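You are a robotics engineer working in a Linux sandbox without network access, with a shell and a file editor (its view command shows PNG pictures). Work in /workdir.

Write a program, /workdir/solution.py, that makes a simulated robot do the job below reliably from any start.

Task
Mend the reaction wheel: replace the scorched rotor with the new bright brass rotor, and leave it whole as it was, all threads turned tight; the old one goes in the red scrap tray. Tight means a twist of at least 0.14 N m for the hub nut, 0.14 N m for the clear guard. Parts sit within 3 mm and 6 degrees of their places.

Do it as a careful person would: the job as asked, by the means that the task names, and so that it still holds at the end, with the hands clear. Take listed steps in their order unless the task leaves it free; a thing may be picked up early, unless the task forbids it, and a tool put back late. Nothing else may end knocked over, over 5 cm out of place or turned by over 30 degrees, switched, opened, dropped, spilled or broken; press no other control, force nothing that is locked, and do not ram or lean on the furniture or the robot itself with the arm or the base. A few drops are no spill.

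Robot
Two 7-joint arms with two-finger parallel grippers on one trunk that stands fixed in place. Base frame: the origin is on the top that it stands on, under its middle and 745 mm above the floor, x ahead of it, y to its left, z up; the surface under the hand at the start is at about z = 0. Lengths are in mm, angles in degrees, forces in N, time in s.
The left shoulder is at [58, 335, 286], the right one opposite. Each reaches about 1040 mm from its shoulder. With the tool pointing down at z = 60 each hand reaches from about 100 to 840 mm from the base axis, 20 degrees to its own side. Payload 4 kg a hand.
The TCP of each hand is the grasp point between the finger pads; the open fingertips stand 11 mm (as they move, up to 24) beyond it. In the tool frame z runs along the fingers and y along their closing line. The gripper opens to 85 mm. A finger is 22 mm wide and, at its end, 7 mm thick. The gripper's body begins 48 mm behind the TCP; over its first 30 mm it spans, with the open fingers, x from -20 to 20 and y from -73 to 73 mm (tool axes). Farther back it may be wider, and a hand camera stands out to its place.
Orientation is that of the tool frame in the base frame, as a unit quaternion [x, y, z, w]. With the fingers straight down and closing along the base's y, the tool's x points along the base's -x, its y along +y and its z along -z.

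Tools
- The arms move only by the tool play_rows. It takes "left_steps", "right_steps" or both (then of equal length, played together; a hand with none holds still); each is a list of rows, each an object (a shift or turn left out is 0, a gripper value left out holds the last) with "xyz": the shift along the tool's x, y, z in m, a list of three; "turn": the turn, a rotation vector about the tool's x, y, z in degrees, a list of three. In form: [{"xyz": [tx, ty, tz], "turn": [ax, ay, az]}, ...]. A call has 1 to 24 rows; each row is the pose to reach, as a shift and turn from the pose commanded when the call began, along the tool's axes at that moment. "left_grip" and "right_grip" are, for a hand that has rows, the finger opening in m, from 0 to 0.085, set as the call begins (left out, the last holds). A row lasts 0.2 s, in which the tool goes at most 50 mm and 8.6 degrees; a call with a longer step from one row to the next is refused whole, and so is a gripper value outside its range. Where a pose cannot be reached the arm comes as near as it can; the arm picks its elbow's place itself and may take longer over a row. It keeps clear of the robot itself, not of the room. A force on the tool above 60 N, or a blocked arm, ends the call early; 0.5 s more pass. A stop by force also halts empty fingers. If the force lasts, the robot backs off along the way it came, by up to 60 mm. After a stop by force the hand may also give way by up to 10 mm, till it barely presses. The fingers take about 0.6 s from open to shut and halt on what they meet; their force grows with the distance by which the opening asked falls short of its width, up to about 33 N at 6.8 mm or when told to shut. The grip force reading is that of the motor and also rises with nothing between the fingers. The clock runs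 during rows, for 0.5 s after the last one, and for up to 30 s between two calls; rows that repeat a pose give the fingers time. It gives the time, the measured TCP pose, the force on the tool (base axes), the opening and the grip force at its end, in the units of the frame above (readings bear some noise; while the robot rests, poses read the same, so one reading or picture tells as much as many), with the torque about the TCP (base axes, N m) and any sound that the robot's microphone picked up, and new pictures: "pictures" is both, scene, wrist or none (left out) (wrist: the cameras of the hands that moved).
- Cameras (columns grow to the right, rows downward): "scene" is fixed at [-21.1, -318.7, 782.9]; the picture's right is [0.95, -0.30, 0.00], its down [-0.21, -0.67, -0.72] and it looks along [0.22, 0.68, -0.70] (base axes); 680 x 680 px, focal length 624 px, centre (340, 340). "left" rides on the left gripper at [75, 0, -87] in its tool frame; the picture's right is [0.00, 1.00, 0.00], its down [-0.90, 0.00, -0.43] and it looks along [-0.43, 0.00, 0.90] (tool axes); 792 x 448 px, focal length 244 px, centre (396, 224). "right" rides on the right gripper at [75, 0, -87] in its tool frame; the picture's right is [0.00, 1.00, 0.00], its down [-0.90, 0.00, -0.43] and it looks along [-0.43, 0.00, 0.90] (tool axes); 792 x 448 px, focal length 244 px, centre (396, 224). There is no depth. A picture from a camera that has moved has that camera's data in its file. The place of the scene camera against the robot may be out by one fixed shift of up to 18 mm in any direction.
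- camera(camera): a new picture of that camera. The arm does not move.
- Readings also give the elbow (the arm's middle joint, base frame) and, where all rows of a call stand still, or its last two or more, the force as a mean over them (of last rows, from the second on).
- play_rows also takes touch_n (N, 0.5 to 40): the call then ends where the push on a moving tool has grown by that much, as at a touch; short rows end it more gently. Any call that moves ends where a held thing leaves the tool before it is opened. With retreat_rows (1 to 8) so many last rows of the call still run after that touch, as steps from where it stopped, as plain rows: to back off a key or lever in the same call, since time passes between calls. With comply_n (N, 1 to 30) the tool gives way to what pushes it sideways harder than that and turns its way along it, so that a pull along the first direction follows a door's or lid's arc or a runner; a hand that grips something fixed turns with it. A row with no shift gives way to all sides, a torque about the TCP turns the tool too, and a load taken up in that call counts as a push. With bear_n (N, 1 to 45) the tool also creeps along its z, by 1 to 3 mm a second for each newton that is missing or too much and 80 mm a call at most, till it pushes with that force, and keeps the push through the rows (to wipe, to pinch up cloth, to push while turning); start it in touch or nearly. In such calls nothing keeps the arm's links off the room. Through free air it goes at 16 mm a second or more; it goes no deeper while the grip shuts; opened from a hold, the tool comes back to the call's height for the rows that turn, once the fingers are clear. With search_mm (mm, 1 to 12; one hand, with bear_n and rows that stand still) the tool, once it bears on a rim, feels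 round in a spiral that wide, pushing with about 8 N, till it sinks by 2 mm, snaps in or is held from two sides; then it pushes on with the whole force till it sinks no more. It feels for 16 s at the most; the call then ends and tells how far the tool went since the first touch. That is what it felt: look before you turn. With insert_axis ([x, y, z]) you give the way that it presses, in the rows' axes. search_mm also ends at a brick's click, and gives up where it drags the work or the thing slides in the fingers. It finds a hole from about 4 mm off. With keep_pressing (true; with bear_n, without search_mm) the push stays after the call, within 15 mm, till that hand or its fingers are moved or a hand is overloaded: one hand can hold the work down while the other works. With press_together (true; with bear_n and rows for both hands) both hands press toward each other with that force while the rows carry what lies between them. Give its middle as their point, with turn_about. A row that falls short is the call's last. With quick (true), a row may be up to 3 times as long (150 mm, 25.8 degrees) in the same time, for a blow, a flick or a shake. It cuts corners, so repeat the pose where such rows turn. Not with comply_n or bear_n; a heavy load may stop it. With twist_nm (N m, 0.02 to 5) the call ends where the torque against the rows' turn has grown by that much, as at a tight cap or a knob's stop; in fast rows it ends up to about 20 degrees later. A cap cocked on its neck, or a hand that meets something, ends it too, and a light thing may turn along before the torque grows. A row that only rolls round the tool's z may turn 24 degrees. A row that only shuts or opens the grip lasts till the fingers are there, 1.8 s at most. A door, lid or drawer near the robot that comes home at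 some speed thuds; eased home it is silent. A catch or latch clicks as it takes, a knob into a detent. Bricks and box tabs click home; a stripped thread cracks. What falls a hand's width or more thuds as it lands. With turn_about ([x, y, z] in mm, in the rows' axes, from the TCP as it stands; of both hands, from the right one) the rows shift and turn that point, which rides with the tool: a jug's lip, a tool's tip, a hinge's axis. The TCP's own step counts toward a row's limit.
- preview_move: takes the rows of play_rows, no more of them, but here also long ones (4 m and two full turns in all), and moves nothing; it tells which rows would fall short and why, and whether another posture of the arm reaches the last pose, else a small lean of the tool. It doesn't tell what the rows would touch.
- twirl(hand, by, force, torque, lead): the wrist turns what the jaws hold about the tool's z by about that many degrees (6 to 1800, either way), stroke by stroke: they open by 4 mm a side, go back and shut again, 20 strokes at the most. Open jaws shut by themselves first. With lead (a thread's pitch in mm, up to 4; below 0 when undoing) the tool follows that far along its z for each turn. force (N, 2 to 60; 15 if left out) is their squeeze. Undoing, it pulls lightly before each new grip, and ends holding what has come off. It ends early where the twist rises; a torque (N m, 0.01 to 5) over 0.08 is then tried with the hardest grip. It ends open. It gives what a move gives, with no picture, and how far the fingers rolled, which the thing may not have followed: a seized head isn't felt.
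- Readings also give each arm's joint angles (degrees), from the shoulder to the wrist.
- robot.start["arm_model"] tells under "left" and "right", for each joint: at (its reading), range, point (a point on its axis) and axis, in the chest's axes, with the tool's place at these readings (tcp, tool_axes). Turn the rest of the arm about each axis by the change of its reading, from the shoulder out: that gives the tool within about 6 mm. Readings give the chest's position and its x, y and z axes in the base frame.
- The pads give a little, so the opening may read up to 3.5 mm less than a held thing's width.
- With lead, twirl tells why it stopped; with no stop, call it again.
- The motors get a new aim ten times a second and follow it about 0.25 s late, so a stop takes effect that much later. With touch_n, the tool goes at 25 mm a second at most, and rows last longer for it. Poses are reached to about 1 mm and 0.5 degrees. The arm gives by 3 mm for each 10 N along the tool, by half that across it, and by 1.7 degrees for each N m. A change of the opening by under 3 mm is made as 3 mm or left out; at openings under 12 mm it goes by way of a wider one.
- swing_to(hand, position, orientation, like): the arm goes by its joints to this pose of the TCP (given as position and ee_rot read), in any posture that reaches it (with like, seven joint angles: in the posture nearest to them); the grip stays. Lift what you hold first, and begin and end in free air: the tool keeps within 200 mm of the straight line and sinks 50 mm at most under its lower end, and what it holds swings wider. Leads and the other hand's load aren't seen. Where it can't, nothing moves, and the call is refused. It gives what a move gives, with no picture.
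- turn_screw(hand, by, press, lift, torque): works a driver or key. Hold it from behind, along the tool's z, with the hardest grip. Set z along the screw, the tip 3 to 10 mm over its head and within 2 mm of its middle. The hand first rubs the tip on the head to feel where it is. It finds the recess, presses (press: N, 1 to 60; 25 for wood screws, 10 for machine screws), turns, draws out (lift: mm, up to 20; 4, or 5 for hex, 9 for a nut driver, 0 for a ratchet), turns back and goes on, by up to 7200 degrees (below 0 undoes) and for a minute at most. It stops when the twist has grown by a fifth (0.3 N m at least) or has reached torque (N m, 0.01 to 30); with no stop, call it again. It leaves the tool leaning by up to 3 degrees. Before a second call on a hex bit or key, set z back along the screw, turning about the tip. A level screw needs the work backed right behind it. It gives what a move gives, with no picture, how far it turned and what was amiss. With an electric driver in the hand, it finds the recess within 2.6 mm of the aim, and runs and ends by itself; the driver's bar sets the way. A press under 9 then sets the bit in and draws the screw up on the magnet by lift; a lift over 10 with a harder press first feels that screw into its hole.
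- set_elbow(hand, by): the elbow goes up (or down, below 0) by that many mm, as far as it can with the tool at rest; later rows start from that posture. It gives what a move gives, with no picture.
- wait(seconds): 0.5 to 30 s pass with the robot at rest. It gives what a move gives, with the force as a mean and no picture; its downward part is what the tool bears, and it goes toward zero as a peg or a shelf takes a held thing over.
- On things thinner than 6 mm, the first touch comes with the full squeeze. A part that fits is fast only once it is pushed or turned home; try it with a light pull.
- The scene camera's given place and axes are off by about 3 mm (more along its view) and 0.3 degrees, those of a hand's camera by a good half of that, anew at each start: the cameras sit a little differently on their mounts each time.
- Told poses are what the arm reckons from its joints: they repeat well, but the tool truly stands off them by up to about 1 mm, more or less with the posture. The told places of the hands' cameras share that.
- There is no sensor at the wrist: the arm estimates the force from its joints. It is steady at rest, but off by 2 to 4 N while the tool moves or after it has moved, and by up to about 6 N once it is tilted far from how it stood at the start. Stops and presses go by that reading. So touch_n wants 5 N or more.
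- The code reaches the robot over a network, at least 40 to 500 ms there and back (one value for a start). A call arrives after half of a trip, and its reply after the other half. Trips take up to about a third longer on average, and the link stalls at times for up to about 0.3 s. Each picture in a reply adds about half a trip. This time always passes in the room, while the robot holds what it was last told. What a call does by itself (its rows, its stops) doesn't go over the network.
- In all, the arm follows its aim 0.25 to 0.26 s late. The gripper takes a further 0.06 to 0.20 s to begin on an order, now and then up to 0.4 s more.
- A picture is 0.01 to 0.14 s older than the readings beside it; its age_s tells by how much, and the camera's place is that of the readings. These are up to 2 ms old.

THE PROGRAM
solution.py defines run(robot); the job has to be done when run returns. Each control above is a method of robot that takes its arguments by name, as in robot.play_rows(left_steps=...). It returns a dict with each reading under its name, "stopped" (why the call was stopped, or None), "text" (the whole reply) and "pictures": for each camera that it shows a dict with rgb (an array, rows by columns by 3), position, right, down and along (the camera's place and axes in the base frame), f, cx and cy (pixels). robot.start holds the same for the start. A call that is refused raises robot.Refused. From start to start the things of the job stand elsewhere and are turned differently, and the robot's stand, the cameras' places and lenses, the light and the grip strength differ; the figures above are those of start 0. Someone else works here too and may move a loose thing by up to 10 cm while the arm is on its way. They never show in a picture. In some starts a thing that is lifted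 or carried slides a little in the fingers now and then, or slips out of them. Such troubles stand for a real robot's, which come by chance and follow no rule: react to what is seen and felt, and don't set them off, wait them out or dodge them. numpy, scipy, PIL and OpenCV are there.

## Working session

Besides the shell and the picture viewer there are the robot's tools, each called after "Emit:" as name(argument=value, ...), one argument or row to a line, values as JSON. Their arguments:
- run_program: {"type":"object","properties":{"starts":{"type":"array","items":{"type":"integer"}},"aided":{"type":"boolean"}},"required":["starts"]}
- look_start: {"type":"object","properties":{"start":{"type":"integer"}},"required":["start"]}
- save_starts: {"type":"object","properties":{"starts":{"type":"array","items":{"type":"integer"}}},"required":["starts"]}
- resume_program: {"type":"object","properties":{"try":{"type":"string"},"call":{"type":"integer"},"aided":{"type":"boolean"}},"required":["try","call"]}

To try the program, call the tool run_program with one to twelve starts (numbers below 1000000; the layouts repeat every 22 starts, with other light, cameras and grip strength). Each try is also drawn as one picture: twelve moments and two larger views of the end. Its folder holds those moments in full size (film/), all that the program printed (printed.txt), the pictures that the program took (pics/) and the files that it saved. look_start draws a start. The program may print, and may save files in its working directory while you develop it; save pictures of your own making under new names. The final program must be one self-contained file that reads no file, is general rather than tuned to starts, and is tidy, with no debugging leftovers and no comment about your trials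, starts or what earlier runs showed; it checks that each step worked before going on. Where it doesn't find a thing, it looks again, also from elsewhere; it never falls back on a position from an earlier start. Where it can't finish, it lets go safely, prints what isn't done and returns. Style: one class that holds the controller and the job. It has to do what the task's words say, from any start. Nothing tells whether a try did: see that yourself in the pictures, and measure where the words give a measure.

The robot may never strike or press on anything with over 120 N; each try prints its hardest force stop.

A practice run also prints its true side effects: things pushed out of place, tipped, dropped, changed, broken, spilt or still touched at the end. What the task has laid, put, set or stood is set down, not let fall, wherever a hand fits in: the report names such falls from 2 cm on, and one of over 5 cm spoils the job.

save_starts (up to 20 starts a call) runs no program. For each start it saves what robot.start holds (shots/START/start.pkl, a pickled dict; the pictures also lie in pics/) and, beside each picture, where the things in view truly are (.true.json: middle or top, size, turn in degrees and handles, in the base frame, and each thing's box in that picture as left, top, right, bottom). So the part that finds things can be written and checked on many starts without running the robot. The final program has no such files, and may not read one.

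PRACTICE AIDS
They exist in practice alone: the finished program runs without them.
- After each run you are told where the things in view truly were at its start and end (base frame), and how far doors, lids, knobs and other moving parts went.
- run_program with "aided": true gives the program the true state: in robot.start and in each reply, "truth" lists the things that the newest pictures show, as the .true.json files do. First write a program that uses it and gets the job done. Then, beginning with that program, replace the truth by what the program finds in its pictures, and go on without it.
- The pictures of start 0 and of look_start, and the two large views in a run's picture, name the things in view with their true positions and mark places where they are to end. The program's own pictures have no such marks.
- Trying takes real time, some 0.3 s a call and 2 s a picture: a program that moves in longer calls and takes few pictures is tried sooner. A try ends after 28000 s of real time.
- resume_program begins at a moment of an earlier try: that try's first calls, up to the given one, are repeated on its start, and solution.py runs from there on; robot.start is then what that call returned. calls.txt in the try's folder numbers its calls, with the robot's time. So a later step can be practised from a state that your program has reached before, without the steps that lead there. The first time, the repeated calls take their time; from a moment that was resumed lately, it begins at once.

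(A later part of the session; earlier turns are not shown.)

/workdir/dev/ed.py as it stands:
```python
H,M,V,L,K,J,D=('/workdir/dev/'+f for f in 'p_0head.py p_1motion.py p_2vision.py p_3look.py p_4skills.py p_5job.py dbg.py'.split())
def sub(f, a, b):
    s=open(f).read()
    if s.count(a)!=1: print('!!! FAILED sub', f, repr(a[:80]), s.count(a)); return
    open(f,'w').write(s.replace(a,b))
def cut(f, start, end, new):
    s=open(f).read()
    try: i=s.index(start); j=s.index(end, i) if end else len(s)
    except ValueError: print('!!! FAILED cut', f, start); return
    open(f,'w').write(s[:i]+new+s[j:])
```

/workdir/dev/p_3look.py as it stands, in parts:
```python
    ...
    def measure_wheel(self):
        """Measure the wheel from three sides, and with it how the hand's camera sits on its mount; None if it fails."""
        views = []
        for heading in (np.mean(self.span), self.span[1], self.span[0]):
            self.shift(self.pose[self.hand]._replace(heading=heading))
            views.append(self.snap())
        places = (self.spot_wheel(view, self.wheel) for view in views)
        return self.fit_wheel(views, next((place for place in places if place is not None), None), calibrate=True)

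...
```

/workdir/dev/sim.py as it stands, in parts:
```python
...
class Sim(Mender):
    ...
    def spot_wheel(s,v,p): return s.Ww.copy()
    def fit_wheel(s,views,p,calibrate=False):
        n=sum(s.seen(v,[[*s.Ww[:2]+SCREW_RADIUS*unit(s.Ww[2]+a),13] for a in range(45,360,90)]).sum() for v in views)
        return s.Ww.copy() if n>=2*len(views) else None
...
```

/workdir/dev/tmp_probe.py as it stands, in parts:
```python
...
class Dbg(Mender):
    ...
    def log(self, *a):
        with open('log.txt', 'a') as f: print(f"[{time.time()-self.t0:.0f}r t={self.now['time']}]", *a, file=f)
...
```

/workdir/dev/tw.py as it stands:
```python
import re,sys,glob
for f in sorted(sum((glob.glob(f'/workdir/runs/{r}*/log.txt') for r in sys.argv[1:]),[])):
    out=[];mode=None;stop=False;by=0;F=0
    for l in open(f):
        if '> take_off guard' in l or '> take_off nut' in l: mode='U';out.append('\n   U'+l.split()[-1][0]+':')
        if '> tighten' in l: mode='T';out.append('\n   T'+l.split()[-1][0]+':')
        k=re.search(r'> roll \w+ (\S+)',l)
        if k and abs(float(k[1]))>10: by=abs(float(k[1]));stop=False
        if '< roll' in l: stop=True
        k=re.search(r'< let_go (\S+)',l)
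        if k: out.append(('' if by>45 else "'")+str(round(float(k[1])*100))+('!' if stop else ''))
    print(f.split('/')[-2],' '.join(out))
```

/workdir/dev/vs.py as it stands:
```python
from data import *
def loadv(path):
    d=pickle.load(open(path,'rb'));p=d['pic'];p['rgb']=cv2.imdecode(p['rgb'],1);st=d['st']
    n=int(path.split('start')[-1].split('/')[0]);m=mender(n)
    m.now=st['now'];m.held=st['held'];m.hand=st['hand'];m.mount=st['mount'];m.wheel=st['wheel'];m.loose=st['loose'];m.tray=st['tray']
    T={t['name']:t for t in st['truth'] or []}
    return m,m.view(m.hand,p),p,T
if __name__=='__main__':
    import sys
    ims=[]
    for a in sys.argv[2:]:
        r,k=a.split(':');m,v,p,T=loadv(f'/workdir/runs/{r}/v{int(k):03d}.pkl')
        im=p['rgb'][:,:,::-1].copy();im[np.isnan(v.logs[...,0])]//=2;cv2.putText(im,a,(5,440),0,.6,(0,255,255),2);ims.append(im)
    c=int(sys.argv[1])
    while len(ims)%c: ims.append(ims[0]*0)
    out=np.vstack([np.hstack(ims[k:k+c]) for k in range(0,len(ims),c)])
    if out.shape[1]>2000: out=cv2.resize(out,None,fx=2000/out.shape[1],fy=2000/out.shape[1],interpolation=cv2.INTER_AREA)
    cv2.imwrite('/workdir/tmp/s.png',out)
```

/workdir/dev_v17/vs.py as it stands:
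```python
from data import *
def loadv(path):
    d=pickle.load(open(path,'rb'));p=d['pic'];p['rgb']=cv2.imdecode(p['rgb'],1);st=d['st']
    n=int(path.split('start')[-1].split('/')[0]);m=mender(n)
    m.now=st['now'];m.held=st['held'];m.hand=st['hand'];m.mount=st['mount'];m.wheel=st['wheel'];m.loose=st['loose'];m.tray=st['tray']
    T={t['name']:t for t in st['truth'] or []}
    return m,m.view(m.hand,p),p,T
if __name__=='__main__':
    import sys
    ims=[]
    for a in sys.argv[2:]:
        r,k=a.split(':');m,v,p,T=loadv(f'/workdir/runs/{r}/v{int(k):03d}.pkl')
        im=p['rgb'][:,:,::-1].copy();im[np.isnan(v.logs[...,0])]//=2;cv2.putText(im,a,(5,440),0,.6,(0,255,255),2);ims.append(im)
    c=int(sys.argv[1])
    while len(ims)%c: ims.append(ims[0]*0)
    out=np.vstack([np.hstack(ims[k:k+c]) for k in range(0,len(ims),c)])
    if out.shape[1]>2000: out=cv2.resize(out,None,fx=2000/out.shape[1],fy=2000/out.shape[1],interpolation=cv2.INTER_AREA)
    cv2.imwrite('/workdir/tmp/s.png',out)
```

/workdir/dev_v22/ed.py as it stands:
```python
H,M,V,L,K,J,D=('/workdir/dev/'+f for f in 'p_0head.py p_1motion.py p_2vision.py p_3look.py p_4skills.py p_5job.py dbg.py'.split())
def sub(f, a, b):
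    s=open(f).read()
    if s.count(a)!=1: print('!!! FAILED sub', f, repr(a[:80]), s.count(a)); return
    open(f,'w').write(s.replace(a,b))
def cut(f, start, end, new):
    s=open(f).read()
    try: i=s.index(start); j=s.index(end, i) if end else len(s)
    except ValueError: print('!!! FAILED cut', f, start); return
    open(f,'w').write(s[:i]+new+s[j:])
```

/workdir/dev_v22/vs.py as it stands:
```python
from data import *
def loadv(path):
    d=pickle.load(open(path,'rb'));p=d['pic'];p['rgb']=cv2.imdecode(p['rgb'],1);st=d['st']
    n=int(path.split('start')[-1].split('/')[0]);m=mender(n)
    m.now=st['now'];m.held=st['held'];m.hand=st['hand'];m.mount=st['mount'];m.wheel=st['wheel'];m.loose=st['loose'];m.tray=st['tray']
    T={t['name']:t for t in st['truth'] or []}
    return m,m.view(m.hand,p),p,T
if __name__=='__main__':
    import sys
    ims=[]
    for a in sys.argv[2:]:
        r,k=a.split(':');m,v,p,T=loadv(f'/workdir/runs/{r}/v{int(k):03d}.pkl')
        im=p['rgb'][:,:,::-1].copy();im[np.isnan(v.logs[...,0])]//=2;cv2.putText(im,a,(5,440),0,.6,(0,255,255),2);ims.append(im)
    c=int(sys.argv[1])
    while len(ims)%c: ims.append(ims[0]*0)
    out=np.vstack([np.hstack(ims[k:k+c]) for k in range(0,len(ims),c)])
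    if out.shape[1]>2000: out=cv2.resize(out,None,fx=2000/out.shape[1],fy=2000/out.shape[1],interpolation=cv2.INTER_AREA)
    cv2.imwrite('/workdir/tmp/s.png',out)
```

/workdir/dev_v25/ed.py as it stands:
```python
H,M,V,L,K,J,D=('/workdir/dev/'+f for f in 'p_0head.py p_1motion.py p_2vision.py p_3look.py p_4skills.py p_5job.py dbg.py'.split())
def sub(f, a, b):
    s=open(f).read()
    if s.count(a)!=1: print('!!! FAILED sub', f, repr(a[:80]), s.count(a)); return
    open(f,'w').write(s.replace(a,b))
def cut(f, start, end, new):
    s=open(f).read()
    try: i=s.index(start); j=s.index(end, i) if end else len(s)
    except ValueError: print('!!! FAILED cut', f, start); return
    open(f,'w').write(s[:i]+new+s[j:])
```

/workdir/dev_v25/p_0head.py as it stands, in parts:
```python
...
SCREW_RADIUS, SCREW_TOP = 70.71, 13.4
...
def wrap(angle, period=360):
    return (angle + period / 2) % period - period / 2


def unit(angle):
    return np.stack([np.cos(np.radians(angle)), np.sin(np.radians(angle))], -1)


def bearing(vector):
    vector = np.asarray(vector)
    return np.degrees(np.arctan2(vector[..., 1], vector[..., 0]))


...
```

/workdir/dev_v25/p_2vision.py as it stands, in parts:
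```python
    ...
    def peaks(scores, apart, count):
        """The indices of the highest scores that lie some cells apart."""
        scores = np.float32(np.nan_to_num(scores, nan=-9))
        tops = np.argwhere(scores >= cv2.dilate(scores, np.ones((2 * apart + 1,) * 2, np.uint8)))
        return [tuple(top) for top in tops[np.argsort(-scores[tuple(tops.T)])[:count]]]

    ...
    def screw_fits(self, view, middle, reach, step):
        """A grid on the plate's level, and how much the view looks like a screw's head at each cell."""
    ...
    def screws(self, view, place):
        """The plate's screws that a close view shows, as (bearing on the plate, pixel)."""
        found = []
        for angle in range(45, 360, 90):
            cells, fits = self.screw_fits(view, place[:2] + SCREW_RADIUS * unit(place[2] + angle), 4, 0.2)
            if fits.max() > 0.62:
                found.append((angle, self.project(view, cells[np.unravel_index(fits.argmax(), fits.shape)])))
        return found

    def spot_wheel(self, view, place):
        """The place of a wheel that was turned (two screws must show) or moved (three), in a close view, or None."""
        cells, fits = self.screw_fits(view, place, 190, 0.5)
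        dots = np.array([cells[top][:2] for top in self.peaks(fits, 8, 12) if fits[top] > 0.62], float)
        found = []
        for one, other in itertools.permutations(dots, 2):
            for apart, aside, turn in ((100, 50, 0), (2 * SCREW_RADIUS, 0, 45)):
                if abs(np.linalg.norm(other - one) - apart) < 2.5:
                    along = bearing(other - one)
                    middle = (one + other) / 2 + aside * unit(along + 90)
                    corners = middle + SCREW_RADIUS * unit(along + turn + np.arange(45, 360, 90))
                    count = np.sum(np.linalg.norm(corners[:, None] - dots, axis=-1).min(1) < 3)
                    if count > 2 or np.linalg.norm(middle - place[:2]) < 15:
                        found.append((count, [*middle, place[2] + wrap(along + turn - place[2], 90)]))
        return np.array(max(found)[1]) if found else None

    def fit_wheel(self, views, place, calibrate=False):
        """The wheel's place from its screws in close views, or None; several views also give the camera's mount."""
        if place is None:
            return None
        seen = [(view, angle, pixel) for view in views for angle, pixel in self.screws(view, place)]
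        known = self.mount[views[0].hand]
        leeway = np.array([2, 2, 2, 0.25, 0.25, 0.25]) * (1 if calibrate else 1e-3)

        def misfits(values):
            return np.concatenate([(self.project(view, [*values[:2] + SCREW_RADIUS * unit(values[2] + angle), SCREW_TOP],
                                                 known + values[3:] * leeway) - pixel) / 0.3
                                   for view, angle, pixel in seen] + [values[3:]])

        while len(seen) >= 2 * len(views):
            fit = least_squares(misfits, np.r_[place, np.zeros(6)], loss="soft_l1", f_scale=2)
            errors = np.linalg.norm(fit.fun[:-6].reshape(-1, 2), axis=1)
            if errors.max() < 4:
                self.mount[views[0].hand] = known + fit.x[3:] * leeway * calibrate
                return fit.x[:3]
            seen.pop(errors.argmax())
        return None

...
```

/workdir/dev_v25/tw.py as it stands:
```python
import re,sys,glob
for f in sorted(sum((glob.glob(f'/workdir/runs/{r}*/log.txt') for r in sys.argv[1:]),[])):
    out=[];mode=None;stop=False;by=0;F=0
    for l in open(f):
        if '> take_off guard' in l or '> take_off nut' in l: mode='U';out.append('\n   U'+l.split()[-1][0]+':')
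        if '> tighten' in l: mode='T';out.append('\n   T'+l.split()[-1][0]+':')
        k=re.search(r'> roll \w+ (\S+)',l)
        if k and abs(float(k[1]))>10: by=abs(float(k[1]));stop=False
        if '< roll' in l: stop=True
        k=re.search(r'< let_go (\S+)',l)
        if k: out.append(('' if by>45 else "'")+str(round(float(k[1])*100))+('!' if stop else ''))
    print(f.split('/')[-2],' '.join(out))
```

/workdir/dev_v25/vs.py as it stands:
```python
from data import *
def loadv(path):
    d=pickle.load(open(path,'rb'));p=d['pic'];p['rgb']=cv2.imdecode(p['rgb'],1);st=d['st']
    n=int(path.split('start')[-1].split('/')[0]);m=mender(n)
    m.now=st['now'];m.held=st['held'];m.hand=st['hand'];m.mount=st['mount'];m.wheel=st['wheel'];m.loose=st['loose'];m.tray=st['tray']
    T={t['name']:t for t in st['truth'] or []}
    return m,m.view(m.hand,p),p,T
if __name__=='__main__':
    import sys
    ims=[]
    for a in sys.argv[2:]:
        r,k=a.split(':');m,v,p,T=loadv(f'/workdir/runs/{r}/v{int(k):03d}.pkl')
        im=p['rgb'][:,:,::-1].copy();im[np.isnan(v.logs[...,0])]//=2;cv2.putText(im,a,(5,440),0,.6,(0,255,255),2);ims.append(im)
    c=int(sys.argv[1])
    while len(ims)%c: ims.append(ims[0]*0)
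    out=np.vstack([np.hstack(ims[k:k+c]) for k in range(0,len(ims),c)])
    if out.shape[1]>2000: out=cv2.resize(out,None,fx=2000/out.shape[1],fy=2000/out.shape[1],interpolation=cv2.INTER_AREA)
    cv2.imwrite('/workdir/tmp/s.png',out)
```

Emit:
run_program(
  starts=[132,142,133,134,136,137,138,139,140,141,143,145],
  aided=true,
)

```text
start 132: the program ran to its end; ended at 799 s after 423 calls; force stops 0; side effects: none; picture: runs/028_start132/film.png
truly, at the start (base frame, mm): wheel motor base middle [189.0, 367.0, 34.0], turned -99.0 degrees; bright brass rotor middle [166.0, 67.0, 8.0], turned 88.0 degrees; encoder disc middle [189.0, 367.0, 52.0], turned -99.0 degrees; hub nut middle [189.0, 367.0, 65.0], turned -99.0 degrees; clear guard middle [189.0, 367.0, 55.0], turned -99.0 degrees; scorched rotor middle [189.0, 367.0, 38.0], turned -99.0 degrees; scrap top [75.0, 195.0, 4.0], turned 14.0 degrees; leaflet middle [402.0, 346.0, 133.0], turned -82.0 degrees; red scrap tray middle [75.0, 195.0, 15.0], turned 14.0 degrees; bronze filter middle [355.0, -305.0, 22.0], turned -90.0 degrees
truly, at the end (base frame, mm): wheel motor base middle [188.0, 371.0, 34.0], turned -102.0 degrees; bright brass rotor middle [188.0, 371.0, 38.0], turned 91.0 degrees; encoder disc middle [188.0, 371.0, 52.0], turned -78.0 degrees; hub nut middle [188.0, 371.0, 65.0], turned 25.0 degrees; clear guard middle [188.0, 371.0, 55.0], turned -90.0 degrees; scorched rotor middle [74.0, 192.0, 12.0], turned 155.0 degrees; scrap top [75.0, 195.0, 4.0], turned 14.0 degrees; bronze filter middle [355.0, -305.0, 22.0], turned -90.0 degrees
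truly, parts that move: window handle turns from 0 (shut) to 90 (open) degrees: 0 at the start, 0 to 0 on the way, 0 at the end
The wheel is mended.
[t=799] end

start 142: the program ran to its end; ended at 978 s after 522 calls; force stops 0; side effects: none; picture: runs/028_start142/film.png
truly, at the start (base frame, mm): wheel motor base middle [1.0, -583.0, 34.0], turned 104.0 degrees; bright brass rotor middle [239.0, -321.0, 8.0], turned 146.0 degrees; encoder disc middle [1.0, -583.0, 52.0], turned 104.0 degrees; clear guard middle [1.0, -583.0, 55.0], turned 104.0 degrees; scorched rotor middle [1.0, -583.0, 38.0], turned 104.0 degrees; scrap top [161.0, -551.0, 4.0], turned 83.0 degrees; red scrap tray middle [161.0, -551.0, 15.0], turned 83.0 degrees
truly, at the end (base frame, mm): wheel motor base middle [-5.0, -583.0, 34.0], turned 105.0 degrees; bright brass rotor middle [-5.0, -583.0, 38.0], turned 27.0 degrees; encoder disc middle [-5.0, -583.0, 52.0], turned 128.0 degrees; clear guard middle [-5.0, -583.0, 55.0], turned 114.0 degrees; scorched rotor middle [161.0, -552.0, 12.0], turned 178.0 degrees; scrap top [161.0, -551.0, 4.0], turned 83.0 degrees; red scrap tray middle [161.0, -551.0, 15.0], turned 83.0 degrees
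Setback: the brass rotor left the fingers
Setback: the fingers didn't get the disc
The wheel is mended.
[t=978] end

start 133: the program ran to its end; ended at 950 s after 469 calls; force stops 0; side effects: none; picture: runs/028_start133/film.png
truly, at the start (base frame, mm): wheel motor base middle [249.0, 186.0, 34.0], turned -112.0 degrees; bright brass rotor middle [29.0, 200.0, 8.0], turned 84.0 degrees; encoder disc middle [249.0, 186.0, 52.0], turned -112.0 degrees; hub nut middle [249.0, 186.0, 65.0], turned -112.0 degrees; clear guard middle [249.0, 186.0, 55.0], turned -112.0 degrees; scorched rotor middle [249.0, 186.0, 38.0], turned -112.0 degrees; scrap top [371.0, 427.0, 4.0], turned -118.0 degrees; leaflet middle [383.0, -12.0, 133.0], turned -126.0 degrees; red scrap tray middle [371.0, 427.0, 15.0], turned -118.0 degrees
truly, at the end (base frame, mm): wheel motor base middle [251.0, 187.0, 34.0], turned -112.0 degrees; bright brass rotor middle [252.0, 187.0, 38.0], turned -130.0 degrees; encoder disc middle [251.0, 187.0, 52.0], turned -99.0 degrees; hub nut middle [251.0, 187.0, 65.0], turned 3.0 degrees; clear guard middle [251.0, 187.0, 55.0], turned -67.0 degrees; scorched rotor middle [371.0, 428.0, 12.0], turned -81.0 degrees; scrap top [371.0, 427.0, 4.0], turned -118.0 degrees; leaflet middle [383.0, -12.0, 133.0], turned -126.0 degrees
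Setback: the fingers came down on something at the brass rotor
The wheel is mended.
[t=950] end

start 134: the program ran to its end; ended at 1095 s after 634 calls; force stops 0; side effects: none; picture: runs/028_start134/film.png
truly, at the start (base frame, mm): wheel motor base middle [53.0, -179.0, 34.0], turned 92.0 degrees; bright brass rotor middle [170.0, -223.0, 8.0], turned -48.0 degrees; encoder disc middle [53.0, -179.0, 52.0], turned 92.0 degrees; clear guard middle [53.0, -179.0, 55.0], turned 92.0 degrees; scorched rotor middle [53.0, -179.0, 38.0], turned 92.0 degrees; scrap top [208.0, -478.0, 4.0], turned 67.0 degrees; red scrap tray middle [208.0, -478.0, 15.0], turned 67.0 degrees
truly, at the end (base frame, mm): wheel motor base middle [52.0, -180.0, 34.0], turned 91.0 degrees; bright brass rotor middle [52.0, -179.0, 38.0], turned 110.0 degrees; encoder disc middle [52.0, -180.0, 52.0], turned 101.0 degrees; hub nut middle [52.0, -180.0, 65.0], turned 149.0 degrees; clear guard middle [52.0, -180.0, 55.0], turned 130.0 degrees; scorched rotor middle [210.0, -481.0, 12.0], turned 110.0 degrees; scrap top [208.0, -478.0, 4.0], turned 67.0 degrees; red scrap tray middle [208.0, -478.0, 15.0], turned 67.0 degrees
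Setback: the brass rotor left the fingers
The wheel is mended.
[t=1095] end

start 136: the program ran to its end; ended at 824 s after 453 calls; force stops 0; side effects: none; picture: runs/028_start136/film.png
truly, at the start (base frame, mm): wheel motor base middle [179.0, 140.0, 34.0], turned -119.0 degrees; bright brass rotor middle [11.0, 160.0, 8.0], turned 31.0 degrees; encoder disc middle [179.0, 140.0, 52.0], turned -119.0 degrees; clear guard middle [179.0, 140.0, 55.0], turned -119.0 degrees; scorched rotor middle [179.0, 140.0, 38.0], turned -119.0 degrees; scrap top [209.0, 342.0, 4.0], turned 133.0 degrees; leaflet middle [474.0, 152.0, 133.0], turned -74.0 degrees; red scrap tray middle [209.0, 342.0, 15.0], turned 133.0 degrees; bronze filter middle [355.0, -305.0, 22.0], turned -90.0 degrees
truly, at the end (base frame, mm): wheel motor base middle [183.0, 140.0, 34.0], turned -122.0 degrees; bright brass rotor middle [183.0, 141.0, 38.0], turned -9.0 degrees; encoder disc middle [182.0, 141.0, 52.0], turned -144.0 degrees; hub nut middle [183.0, 140.0, 65.0], turned -63.0 degrees; clear guard middle [183.0, 140.0, 55.0], turned -34.0 degrees; scorched rotor middle [210.0, 339.0, 12.0], turned -128.0 degrees; scrap top [209.0, 342.0, 4.0], turned 133.0 degrees; bronze filter middle [355.0, -305.0, 22.0], turned -90.0 degrees
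The wheel is mended.
[t=824] end

start 137: the program ran to its end; ended at 1019 s after 469 calls; force stops 0; side effects: none; picture: runs/028_start137/film.png
truly, at the start (base frame, mm): wheel motor base middle [140.0, 85.0, 34.0], turned -70.0 degrees; bright brass rotor middle [55.0, 203.0, 8.0], turned -16.0 degrees; encoder disc middle [140.0, 85.0, 52.0], turned -70.0 degrees; hub nut middle [140.0, 85.0, 65.0], turned -70.0 degrees; clear guard middle [140.0, 85.0, 55.0], turned -70.0 degrees; scorched rotor middle [140.0, 85.0, 38.0], turned -70.0 degrees; scrap top [284.0, 310.0, 4.0], turned -105.0 degrees; leaflet middle [393.0, 18.0, 133.0], turned -132.0 degrees; red scrap tray middle [284.0, 310.0, 15.0], turned -105.0 degrees
truly, at the end (base frame, mm): wheel motor base middle [141.0, 84.0, 34.0], turned -70.0 degrees; bright brass rotor middle [141.0, 84.0, 38.0], turned -145.0 degrees; encoder disc middle [141.0, 84.0, 52.0], turned -73.0 degrees; hub nut middle [141.0, 84.0, 65.0], turned -61.0 degrees; clear guard middle [141.0, 84.0, 55.0], turned -66.0 degrees; scorched rotor middle [284.0, 308.0, 12.0], turned -94.0 degrees; scrap top [284.0, 310.0, 4.0], turned -105.0 degrees; leaflet middle [393.0, 18.0, 133.0], turned -132.0 degrees
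The wheel is mended.
[t=1019] end

start 138: the program ran to its end; ended at 924 s after 486 calls; force stops 0; side effects: none; picture: runs/028_start138/film.png
truly, at the start (base frame, mm): wheel motor base middle [179.0, 223.0, 34.0], turned -168.0 degrees; bright brass rotor middle [8.0, 184.0, 8.0], turned 39.0 degrees; encoder disc middle [179.0, 223.0, 52.0], turned -168.0 degrees; clear guard middle [179.0, 223.0, 55.0], turned -168.0 degrees; scorched rotor middle [179.0, 223.0, 38.0], turned -168.0 degrees; scrap top [301.0, 400.0, 4.0], turned -159.0 degrees; leaflet middle [426.0, 6.0, 133.0], turned -121.0 degrees; red scrap tray middle [301.0, 400.0, 15.0], turned -159.0 degrees
truly, at the end (base frame, mm): wheel motor base middle [185.0, 230.0, 34.0], turned -174.0 degrees; bright brass rotor middle [185.0, 230.0, 38.0], turned -81.0 degrees; encoder disc middle [185.0, 230.0, 52.0], turned -101.0 degrees; hub nut middle [185.0, 230.0, 65.0], turned -92.0 degrees; clear guard middle [185.0, 230.0, 55.0], turned -163.0 degrees; scorched rotor middle [303.0, 401.0, 12.0], turned -142.0 degrees; scrap top [301.0, 400.0, 4.0], turned -159.0 degrees
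Setback: the fingers didn't get the disc
Setback: the nut left the fingers
The wheel is mended.
[t=924] end

start 139: the program ran to its end; ended at 1613 s after 865 calls; force stops 0; side effects: none; picture: runs/028_start139/film.png
truly, at the start (base frame, mm): wheel motor base middle [282.0, 233.0, 34.0], turned 171.0 degrees; bright brass rotor middle [171.0, 362.0, 8.0], turned 55.0 degrees; encoder disc middle [282.0, 233.0, 52.0], turned 171.0 degrees; hub nut middle [282.0, 233.0, 65.0], turned 171.0 degrees; clear guard middle [282.0, 233.0, 55.0], turned 171.0 degrees; scorched rotor middle [282.0, 233.0, 38.0], turned 171.0 degrees; scrap top [365.0, 411.0, 4.0], turned -149.0 degrees; leaflet middle [462.0, 51.0, 133.0], turned -142.0 degrees; red scrap tray middle [365.0, 411.0, 15.0], turned -149.0 degrees; window handle middle [484.0, -334.0, 532.0], turned to 0.0 degrees (shut 0.0, open 90.0)
truly, at the end (base frame, mm): wheel motor base middle [283.0, 232.0, 34.0], turned 171.0 degrees; bright brass rotor middle [283.0, 232.0, 38.0], turned -175.0 degrees; encoder disc middle [283.0, 232.0, 52.0], turned -177.0 degrees; hub nut middle [283.0, 232.0, 65.0], turned -32.0 degrees; clear guard middle [283.0, 232.0, 55.0], turned 180.0 degrees; scorched rotor middle [368.0, 411.0, 12.0], turned 156.0 degrees; scrap top [365.0, 411.0, 4.0], turned -149.0 degrees; window handle middle [484.0, -334.0, 532.0], turned to 0.0 degrees (shut 0.0, open 90.0)
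truly, parts that move: window handle turns from 0 (shut) to 90 (open) degrees: 0 at the start, 0 to 0 on the way, 0 at the end
Setback: the wheel can't be made out from near by
Setback: the wheel can't be made out from near by
Setback: the wheel can't be made out from near by
Setback: the wheel can't be made out from near by
The wheel is mended.
[t=1613] end

start 140: the program ran to its end; ended at 890 s after 464 calls; force stops 0; side effects: none; picture: runs/028_start140/film.png
truly, at the start (base frame, mm): wheel motor base middle [258.0, 322.0, 34.0], turned -120.0 degrees; bright brass rotor middle [4.0, 240.0, 8.0], turned 62.0 degrees; encoder disc middle [258.0, 322.0, 52.0], turned -120.0 degrees; hub nut middle [258.0, 322.0, 65.0], turned -120.0 degrees; clear guard middle [258.0, 322.0, 55.0], turned -120.0 degrees; scorched rotor middle [258.0, 322.0, 38.0], turned -120.0 degrees; scrap top [337.0, 516.0, 4.0], turned -119.0 degrees; leaflet middle [370.0, 82.0, 133.0], turned -126.0 degrees; red scrap tray middle [337.0, 516.0, 15.0], turned -119.0 degrees
truly, at the end (base frame, mm): wheel motor base middle [258.0, 324.0, 34.0], turned -128.0 degrees; bright brass rotor middle [258.0, 324.0, 38.0], turned -83.0 degrees; encoder disc middle [258.0, 324.0, 52.0], turned -150.0 degrees; hub nut middle [258.0, 324.0, 65.0], turned 1.0 degrees; clear guard middle [258.0, 324.0, 55.0], turned -116.0 degrees; scorched rotor middle [339.0, 516.0, 12.0], turned -83.0 degrees; scrap top [337.0, 516.0, 4.0], turned -119.0 degrees
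The wheel is mended.
[t=890] end

start 141: the program ran to its end; ended at 830 s after 427 calls; force stops 0; side effects: none; picture: runs/028_start141/film.png
truly, at the start (base frame, mm): wheel motor base middle [140.0, 21.0, 34.0], turned 98.0 degrees; bright brass rotor middle [278.0, 0.0, 8.0], turned 72.0 degrees; encoder disc middle [140.0, 21.0, 52.0], turned 98.0 degrees; clear guard middle [140.0, 21.0, 55.0], turned 98.0 degrees; scorched rotor middle [140.0, 21.0, 38.0], turned 98.0 degrees; scrap top [148.0, -182.0, 4.0], turned 93.0 degrees; red scrap tray middle [148.0, -182.0, 15.0], turned 93.0 degrees
truly, at the end (base frame, mm): wheel motor base middle [140.0, 21.0, 34.0], turned 98.0 degrees; bright brass rotor middle [139.0, 21.0, 38.0], turned 46.0 degrees; encoder disc middle [140.0, 21.0, 52.0], turned 84.0 degrees; hub nut middle [140.0, 21.0, 65.0], turned -140.0 degrees; clear guard middle [140.0, 21.0, 55.0], turned 106.0 degrees; scorched rotor middle [150.0, -183.0, 12.0], turned 18.0 degrees; scrap top [148.0, -182.0, 4.0], turned 93.0 degrees; microfibre cloth middle [-199.0, -899.0, 223.0], its own corners [[-360.0, -1073.0, 223.0], [-37.0, -1058.0, 224.0], [-45.0, -735.0, 223.0], [-368.0, -750.0, 225.0]], 100% lying open; top tool chest drawer middle [-94.0, -900.0, 112.0], slid to 0.0 (shut 0.0, open 375.0)
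truly, parts that move: top tool chest drawer slides from 0 (shut) to 375 (open) mm: 0 at the start, 0 to 0 on the way, 0 at the end
The wheel is mended.
[t=830] end

start 143: the program ran to its end; ended at 942 s after 543 calls; force stops 0; side effects: none; picture: runs/028_start143/film.png
truly, at the start (base frame, mm): wheel motor base middle [261.0, 220.0, 34.0], turned -177.0 degrees; bright brass rotor middle [112.0, 146.0, 8.0], turned 42.0 degrees; encoder disc middle [261.0, 220.0, 52.0], turned -177.0 degrees; hub nut middle [261.0, 220.0, 65.0], turned -177.0 degrees; clear guard middle [261.0, 220.0, 55.0], turned -177.0 degrees; scorched rotor middle [261.0, 220.0, 38.0], turned -177.0 degrees; scrap top [354.0, 411.0, 4.0], turned -144.0 degrees; leaflet middle [519.0, 118.0, 133.0], turned -122.0 degrees; red scrap tray middle [354.0, 411.0, 15.0], turned -144.0 degrees
truly, at the end (base frame, mm): wheel motor base middle [267.0, 226.0, 34.0], turned 175.0 degrees; bright brass rotor middle [267.0, 226.0, 38.0], turned 108.0 degrees; encoder disc middle [267.0, 226.0, 52.0], turned -163.0 degrees; hub nut middle [267.0, 226.0, 65.0], turned -166.0 degrees; clear guard middle [267.0, 226.0, 55.0], turned -174.0 degrees; scorched rotor middle [352.0, 414.0, 12.0], turned -153.0 degrees; scrap top [354.0, 411.0, 4.0], turned -144.0 degrees
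Setback: the brass rotor left the fingers
The wheel is mended.
[t=942] end

start 145: the program ran to its end; ended at 822 s after 447 calls; force stops 0; side effects: none; picture: runs/028_start145/film.png
truly, at the start (base frame, mm): wheel motor base middle [6.0, -141.0, 34.0], turned 87.0 degrees; bright brass rotor middle [212.0, -161.0, 8.0], turned -111.0 degrees; encoder disc middle [6.0, -141.0, 52.0], turned 87.0 degrees; clear guard middle [6.0, -141.0, 55.0], turned 87.0 degrees; scorched rotor middle [6.0, -141.0, 38.0], turned 87.0 degrees; scrap top [233.0, -354.0, 4.0], turned 95.0 degrees; red scrap tray middle [233.0, -354.0, 15.0], turned 95.0 degrees
truly, at the end (base frame, mm): wheel motor base middle [4.0, -144.0, 34.0], turned 85.0 degrees; bright brass rotor middle [4.0, -144.0, 38.0], turned -133.0 degrees; encoder disc middle [4.0, -144.0, 52.0], turned 83.0 degrees; hub nut middle [4.0, -144.0, 65.0], turned -148.0 degrees; clear guard middle [4.0, -144.0, 55.0], turned 91.0 degrees; scorched rotor middle [230.0, -353.0, 12.0], turned 164.0 degrees; scrap top [233.0, -354.0, 4.0], turned 95.0 degrees
Setback: the guard left the fingers
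The wheel is mended.
[t=822] end
```

```bash
cd /workdir; cp -r dev dev_v28; grep -E "found|not reach|wheel \[" runs/028_start139/log.txt | cut -c1-200 | head -8; grep -c snap runs/028_start139/log.txt; cd dev; python3 vs.py 3 028_start139:5 028_start139:6 028_start139:7
```

```text
[14r t=9.9] snap 1 wheel [282.0, 233.0, 34.0] y171.0 | brass rotor [171.0, 362.0, 8.0] y55.0 | disc [282.0, 233.0, 52.0] y171.0 | nut [282.0, 233.0, 65.0] y171.0 | guard [282.0, 233.0, 55.0] y171.0 | 
[16r t=9.9] snap 2 wheel [282.0, 233.0, 34.0] y171.0 | brass rotor [171.0, 362.0, 8.0] y55.0 | disc [282.0, 233.0, 52.0] y171.0 | nut [282.0, 233.0, 65.0] y171.0 | guard [282.0, 233.0, 55.0] y171.0 | 
[27r t=17.7] snap 3 wheel [282.0, 233.0, 34.0] y171.0 | brass rotor [171.0, 362.0, 8.0] y55.0 | disc [282.0, 233.0, 52.0] y171.0 | nut [282.0, 233.0, 65.0] y171.0 | guard [282.0, 233.0, 55.0] y171.0 |
[42r t=27.7] snap 4 wheel [282.0, 233.0, 34.0] y171.0 | brass rotor [171.0, 362.0, 8.0] y55.0 | disc [282.0, 233.0, 52.0] y171.0 | nut [282.0, 233.0, 65.0] y171.0 | guard [282.0, 233.0, 55.0] y171.0 |
[51r t=27.7]   found [282.8 234.   -9.2] [363.4 411.9  31.7] {'brass rotor': array([172., 364.,   0.])} [402.3 132.5 218.4]
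[65r t=38.5] snap 5 wheel [282.0, 233.0, 34.0] y171.0 | brass rotor [171.0, 362.0, 8.0] y55.0 | disc [282.0, 233.0, 52.0] y171.0 | nut [282.0, 233.0, 65.0] y171.0 | guard [282.0, 233.0, 55.0] y171.0 |
[70r t=41.9] snap 6 wheel [282.0, 233.0, 34.0] y171.0 | brass rotor [171.0, 362.0, 8.0] y55.0 | disc [282.0, 233.0, 52.0] y171.0 | nut [282.0, 233.0, 65.0] y171.0 | guard [282.0, 233.0, 55.0] y171.0 |
[77r t=47.0] snap 7 wheel [282.0, 233.0, 34.0] y171.0 | brass rotor [171.0, 362.0, 8.0] y55.0 | disc [282.0, 233.0, 52.0] y171.0 | nut [282.0, 233.0, 65.0] y171.0 | guard [282.0, 233.0, 55.0] y171.0 |
129
```

View /workdir/tmp/s.png

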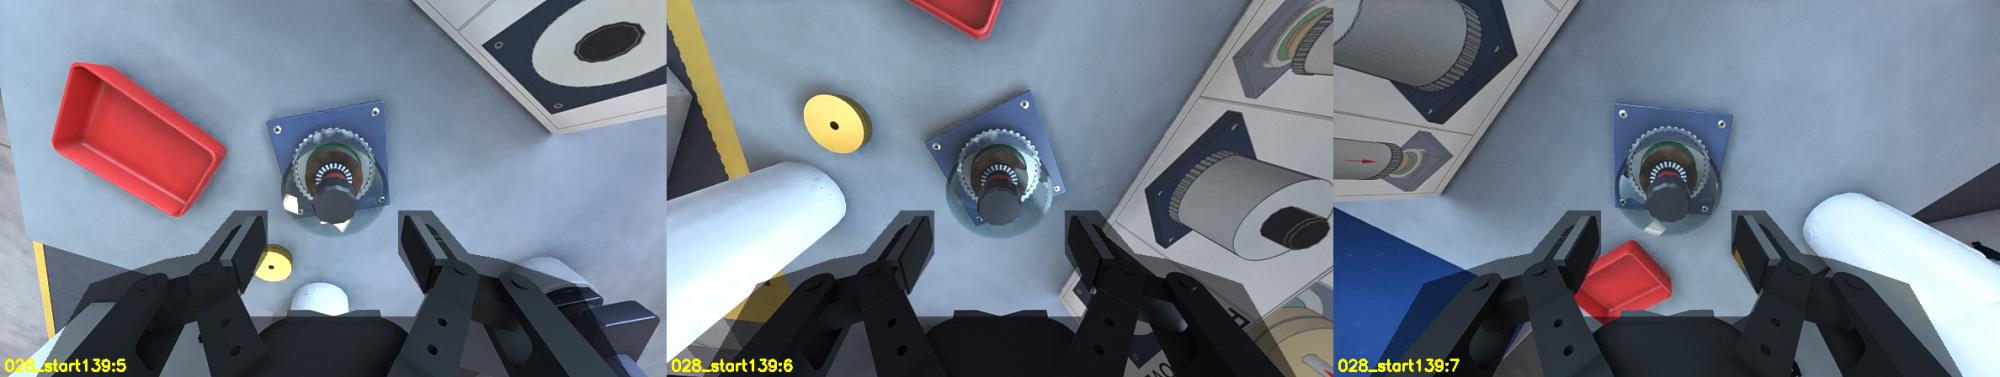

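```bash
cd /workdir/dev; cat > t31.py <<'E'
from vs import *
import sys
d=sys.argv[1];ks=map(int,sys.argv[2:]);vs=[]
for k in ks:
    m,v,p,T=loadv(f'/workdir/runs/{d}/v{k:03d}.pkl');vs.append(v)
    print(k,v.f,m.wheel,'spot',m.spot_wheel(v,m.wheel))
    cells,fits=m.screw_fits(v,m.wheel,190,.5)
    print('  dots',[(tuple(cells[t][:2].round(1).tolist()),round(float(fits[t]),2)) for t in m.peaks(fits,8,6)])
    for a in range(45,360,90):
        c0=m.wheel[:2]+SCREW_RADIUS*unit(m.wheel[2]+a);cells,fits=m.screw_fits(v,c0,8,.2);i=np.unravel_index(fits.argmax(),fits.shape);print('   ',a,cells[i][:2]-c0,fits.max().round(2))
E
python3 t31.py 028_start139 5 6 7; grep -E "wheel \[.*mount" ../runs/028_start139/log.txt | head -2 | cut -c1-200
```

```text
5 243.5 [282.8 234.   -9.2] spot None
  dots [((338.29998779296875, 273.5), 0.87), ((324.29998779296875, 178.0), 0.78), ((228.8000030517578, 192.5), 0.65), ((343.79998779296875, 66.0), 0.61), ((263.29998779296875, 400.5), 0.61), ((268.29998779296875, 220.0), 0.6)]
    45 [-1.6 -1.8] 0.88
    135 [6.  1.8] 0.41
    225 [ 3.2 -0.4] 0.66
    315 [0.  1.2] 0.79
6 243.5 [282.8 234.   -9.2] spot None
  dots [((242.3000030517578, 289.5), 0.83), ((337.79998779296875, 275.0), 0.81), ((227.3000030517578, 194.0), 0.7), ((323.29998779296875, 179.0), 0.7), ((173.3000030517578, 154.0), 0.61), ((188.3000030517578, 112.5), 0.58)]
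    45 [-2.4 -0.4] 0.8
    135 [ 0.8 -2. ] 0.83
    225 [1.8 1.2] 0.7
    315 [-0.6  2.6] 0.71
7 243.5 [282.8 234.   -9.2] spot None
  dots [((241.3000030517578, 287.0), 0.86), ((322.29998779296875, 176.5), 0.81), ((226.8000030517578, 191.0), 0.79), ((252.3000030517578, 405.0), 0.63), ((336.79998779296875, 272.5), 0.57), ((355.29998779296875, 407.5), 0.57)]
    45 [-3.2 -3. ] 0.59
    135 [ 0.2 -4.4] 0.88
    225 [ 1.6 -1.4] 0.81
    315 [-1.6 -0. ] 0.82
[1006r t=769.1]   wheel [282.  233.2  -8.6] mount [0.18, 1.87, -6.37, -0.0, -0.0, -0.01] span (np.float64(-93.13740528861427), np.float64(56.86259471138572))
[1010r t=771.2]   wheel [282.  233.   -8.6] mount [0.18, 1.87, -6.37, -0.0, -0.0, -0.01] span (np.float64(-93.13740528861427), np.float64(56.86259471138572))
```

```bash
cd /workdir; for d in runs/01[789]_start* runs/02[2568]_start*; do grep -m1 -o "mount \[[^]]*\]" $d/log.txt 2>/dev/null; done | python3 -c "
import sys,numpy as np
np.set_printoptions(precision=2,suppress=True)
a=np.array([eval(l[6:]) for l in sys.stdin]);print(len(a),'mean',a.mean(0),'std',a.std(0),'max',abs(a).max(0));print(np.sort(a[:,2]))"
```

```text
58 mean [ 0.01  0.47 -0.62  0.01  0.02  0.01] std [0.94 0.94 2.18 0.08 0.07 0.03] max [2.14 3.04 6.37 0.32 0.18 0.06]
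[-6.37 -5.89 -4.36 -4.31 -3.81 -3.6  -3.17 -2.98 -2.97 -2.8  -2.53 -2.16
 -2.12 -1.86 -1.81 -1.45 -1.43 -1.38 -1.34 -1.28 -1.26 -1.15 -1.11 -0.99
 -0.94 -0.94 -0.86 -0.8  -0.79 -0.66 -0.55 -0.53 -0.28 -0.    0.07  0.09
  0.11  0.14  0.2   0.23  0.31  0.49  0.6   0.67  0.77  0.78  1.19  1.47
  1.5   1.84  1.85  2.06  2.06  2.76  2.89  3.04  3.14  4.5 ]
```

```bash
cd /workdir/dev; python3 - <<'E'
from ed import *
sub(V,"""                if abs(np.linalg.norm(other - one) - apart) < 2.5:
                    along = bearing(other - one)
                    middle = (one + other) / 2 + aside * unit(along + 90)
                    corners = middle + SCREW_RADIUS * unit(along + turn + np.arange(45, 360, 90))
""","""                scale, along = np.linalg.norm(other - one) / apart, bearing(other - one)
                if abs(scale - 1) < 0.06:
                    middle = (one + other) / 2 + scale * aside * unit(along + 90)
                    corners = middle + scale * SCREW_RADIUS * unit(along + turn + np.arange(45, 360, 90))
""")
sub(V,"found.append((count, [*middle, place[2] + wrap(along + turn - place[2], 90)]))","found.append((count - abs(scale - 1), [*middle, place[2] + wrap(along + turn - place[2], 90)]))")
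sub(V,"unit(place[2] + angle), 4, 0.2)","unit(place[2] + angle), 6, 0.2)")
sub(V,"leeway = np.array([2, 2, 2, 0.25, 0.25, 0.25])","leeway = np.array([1.5, 1.5, 3, 0.2, 0.2, 0.2])")
sub(L,"next((place for place in places if place is not None), None), calibrate=True)","next((place for place in places if place is not None), self.wheel), calibrate=True)")
E
cat > t32.py <<'E'
# replay of all wheel measurements against the truth
from vs import *
import re,sys
from multiprocessing import Pool
def one(d):
    L=open(d+'/log.txt').read().split('\n');out=[];cal=None
    i=[k for k,l in enumerate(L) if '> plan_work' in l]
    if not i: return d,None
    ks=[int(re.search(r'snap (\d+)',l)[1]) for l in L[i[0]:] if '] snap ' in l][:3]
    vs=[]
    for k in ks: m,v,p,T=loadv(f'{d}/v{k:03d}.pkl');vs.append(v)
    pl=[m.spot_wheel(v,m.wheel) for v in vs];n=sum(p is not None for p in pl)
    f=m.fit_wheel(vs,next((p for p in pl if p is not None),m.wheel),True);mount=dict(m.mount)
    errs=[];fail=0
    for k,l in enumerate(L):
        if '> see_wheel' in l:
            m,v,p,T=loadv(f"{d}/v{int(re.search(r'snap (\d+)',L[k+1])[1]):03d}.pkl");m.mount=mount
            q=m.fit_wheel([v],m.wheel)
            if q is None: q=m.fit_wheel([v],m.spot_wheel(v,m.wheel))
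            if q is None: fail+=1
            elif 'wheel motor base' in T: errs.append(q[:2]-T['wheel motor base']['centre'][:2])
    return d,(n,f is not None,mount[m.hand].round(1),len(errs),fail,np.abs(errs).max().round(1) if errs else 0)
if __name__=='__main__':
    with Pool(2) as P:
        for d,r in P.imap(one,sorted(glob.glob('/workdir/runs/02[58]_start*'))): print(d[-12:],r)
E
OMP_NUM_THREADS=1 python3 t32.py
```

```text
025_start111 (3, True, array([-1.1,  0.6,  0.2, -0. , -0.1, -0. ]), 8, 0, np.float64(0.3))
025_start116 (3, True, array([ 0.6,  1.6, -3.2,  0. ,  0.1,  0. ]), 8, 0, np.float64(1.2))
025_start117 (3, True, array([ 0.5,  1.8,  0.1, -0. ,  0. ,  0. ]), 8, 0, np.float64(0.5))
025_start120 (3, True, array([ 1. ,  0.1, -1.1, -0. ,  0.1,  0. ]), 4, 0, np.float64(0.6))
025_start121 (3, True, array([-1. , -0.7,  2.8,  0. , -0. ,  0. ]), 8, 0, np.float64(1.3))
025_start122 (3, True, array([ 1.7,  0. , -0.7,  0.1,  0.2,  0. ]), 8, 0, np.float64(1.2))
025_start123 (3, True, array([ 1.4,  1. , -4.4, -0.1,  0.1,  0. ]), 11, 0, np.float64(0.8))
025_start124 (3, True, array([-1.4,  1. ,  0.7, -0. , -0. ,  0. ]), 8, 0, np.float64(1.1))
025_start125 (3, True, array([-0. ,  0.9, -5.9, -0.1, -0. ,  0. ]), 8, 0, np.float64(1.3))
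025_start126 (3, True, array([-1.1,  0.2, -1.8,  0. , -0.1, -0. ]), 8, 0, np.float64(1.3))
025_start131 (3, True, array([ 0. ,  0.1,  0.3,  0. , -0. , -0. ]), 8, 0, np.float64(0.8))
025_start135 (3, True, array([ 0.4,  0. , -1.2, -0.1,  0. , -0. ]), 8, 0, np.float64(1.2))
028_start132 (3, True, array([-0.6,  0.9, -0.7, -0. , -0.1, -0. ]), 8, 0, np.float64(1.4))
028_start133 (3, True, array([ 0.5,  2.1, -1.3, -0.1,  0. ,  0. ]), 8, 0, np.float64(1.0))
028_start134 (3, True, array([ 1.8, -0.5, -1.2,  0. ,  0.1, -0. ]), 8, 0, np.float64(1.2))
028_start136 (3, True, array([-1. ,  2.4, -2.6, -0. , -0. ,  0. ]), 8, 0, np.float64(1.9))
028_start137 (3, True, array([-0. , -0.7, -0.8, -0. ,  0. ,  0. ]), 8, 0, np.float64(1.5))
028_start138 (3, True, array([ 0.3, -0.4, -3. ,  0.1,  0. ,  0. ]), 8, 0, np.float64(1.4))
028_start139 (3, True, array([ 0. ,  1.9, -6.7, -0. ,  0. ,  0. ]), 8, 0, np.float64(0.7))
028_start140 (3, True, array([ 0.5,  0.5,  0.7, -0. ,  0.1,  0. ]), 8, 0, np.float64(1.1))
028_start141 (3, True, array([-0.5,  2.5,  2.1, -0.1, -0.1, -0. ]), 8, 0, np.float64(0.6))
028_start142 (3, True, array([-1.1,  0.2, -1.5,  0. , -0.1, -0. ]), 8, 0, np.float64(1.8))
028_start143 (3, True, array([-1.4, -0.8,  1.6,  0.1, -0. ,  0. ]), 9, 0, np.float64(0.9))
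028_start145 (3, True, array([-1.4, -0.9, -3. ,  0. , -0.1,  0. ]), 8, 0, np.float64(1.0))
```

```bash
cd /workdir/dev; python3 tw.py 028 | cut -c1-200 | head -30; grep -h DROP ../runs/028_start*/log.txt | cut -c1-130; cat drops.py | head -30
```

```text
028_start132 
   Ug: '-4 2 -5 0 -5 -7 -7 
   Un: '-2 -3 0 0 -3 4 -7 -1 -4 -1 -2 0 2 6 -4 
   Tn: 1 2 1 1 0 1 -3 3 1 3 3 3 0 2 '5 '8 '14 '47! 
   Tg: 0 2 1 2 3 3 5 '2 '14 '54!
028_start133 
   Ug: '-2 -2 3 -17 '-3 -2 -4 15 
   Un: '-11 6 0 11 6 23 -1 -2 -2 -2 -3 2 2 0 0 
   Tn: 2 -1 2 -7 1 1 2 0 1 0 0 4 6 2 '0 '12 '34! '1 '45! 
   Tg: 1 4 2 3 2 2 3 '5 '13 '61!
028_start134 
   Ug: '-3 -1 1 1 2 -1 -1 -2 -2 -8 -5 2 
   Un: '-3 -3 -3 2 -9 -2 -8 -4 0 0 2 0 4 2 11 -2 -7 2 3 -6 -7 2 -1 -2 
   Tn: 8 -3 -4 -1 1 2 3 2 3 3 -5 2 3 2 3 1 3 0 -2 2 2 1 2 '2 '-2 '13 '18! '45! 
   Tg: 1 2 1 1 3 2 6 3 3 2 2 '3! '3 '11 '60!
028_start136 
   Ug: '-1 3 -4 2 -23 '-2 -14 '-2 1 
   Un: '-8 12 1 -10 9 -10 -1 -1 4 -25 '-3 -1 -13 '-3 2 -4 
   Tn: -4 3 4 5 1 1 2 1 3 0 -2 2 2 1 '1 '1 '-15 '16 '66! 
   Tg: -11 1 0 1 3 0 3 '-2 '15 '60!
028_start137 
   Ug: '0 -10 -3 1 -3 -10 0 
   Un: '-3 -4 7 -5 -11 10 0 2 1 0 27 0 -16 '-4 -9 
   Tn: 1 2 1 3 2 3 1 -3 0 3 0 -8 -1 -6 '3 '11 '25 '20 
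   Tg: -7 2 -4 4 0 2 15 '1 '16 '69!
028_start138 
   Ug: '-6 -2 -8 -4 0 1 6 
   Un: '0 -1 0 2 -4 2 1 1 -2 -4 -5 0 0 5 0 
   Tn: -4 5 2 2 0 -2 2 4 2 3 -7 6 0 2 '2 '7 '44! 
   Tg: -2 7 2 4 1 3 3 '5 '17 '55!
[913r t=592.7]    DROP l p=[ 133.7 -128.8   55.4] h=-82 F=[ 1.1  1.1 -0.1] Tz=-0.02 w=0.0 el=[196  78 593] ight_elbow: [53.0, -326
[924r t=578.1]    DROP r p=[236.  153.3  51.4] h=16 F=[ 1.4 -1.8 -0.4] Tz=0.09 w=0.0 el=[ 88 -24 572] right_elbow: [88.0, -24.0, 5
[779r t=471.0]    DROP l p=[ 240.3 -323.    44.9] h=-75 F=[ 1.5  0.3 -0.2] Tz=-0.04 w=0.0 el=[230 -21 442] right_elbow: [50.9, -32
[758r t=470.6]    DROP r p=[238.2 211.   93.1] h=92 F=[-0.5  2.9  1.6] Tz=-0.03 w=0.0 el=[232 -59 559] ght_elbow: [232.1, -59.9, 5
[1110r t=685.6]    DROP l p=[183.7  -8.8 118.7] h=-70 F=[-0.1 -0.8 -1.7] Tz=-0.12 w=0.0 el=[ 94 167 672] ight_elbow: [52.9, -326.9
import re,glob,sys
for f in sorted(sum((glob.glob(f'/workdir/runs/{r}*/log.txt') for r in sys.argv[1:]),[])):
    L=open(f).read().split('\n');tg=0;n=0;what=''
    for i,l in enumerate(L):
        m=re.match(r'\[\d+r t=([\d.]+)\]',l)
        if not m: continue
        t=float(m[1])
        if "{'opening': 0}" in l: tg=t
        k=re.search(r'> take (\w+)',l)
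        if k: what=k[1];n+=1
        if 'DROP' in l: print(f.split('/')[-2],what,'take#',n,f't={t:.0f} since grip {t-tg:.1f}',re.search(r'p=\[[^]]*\]',l)[0])
```

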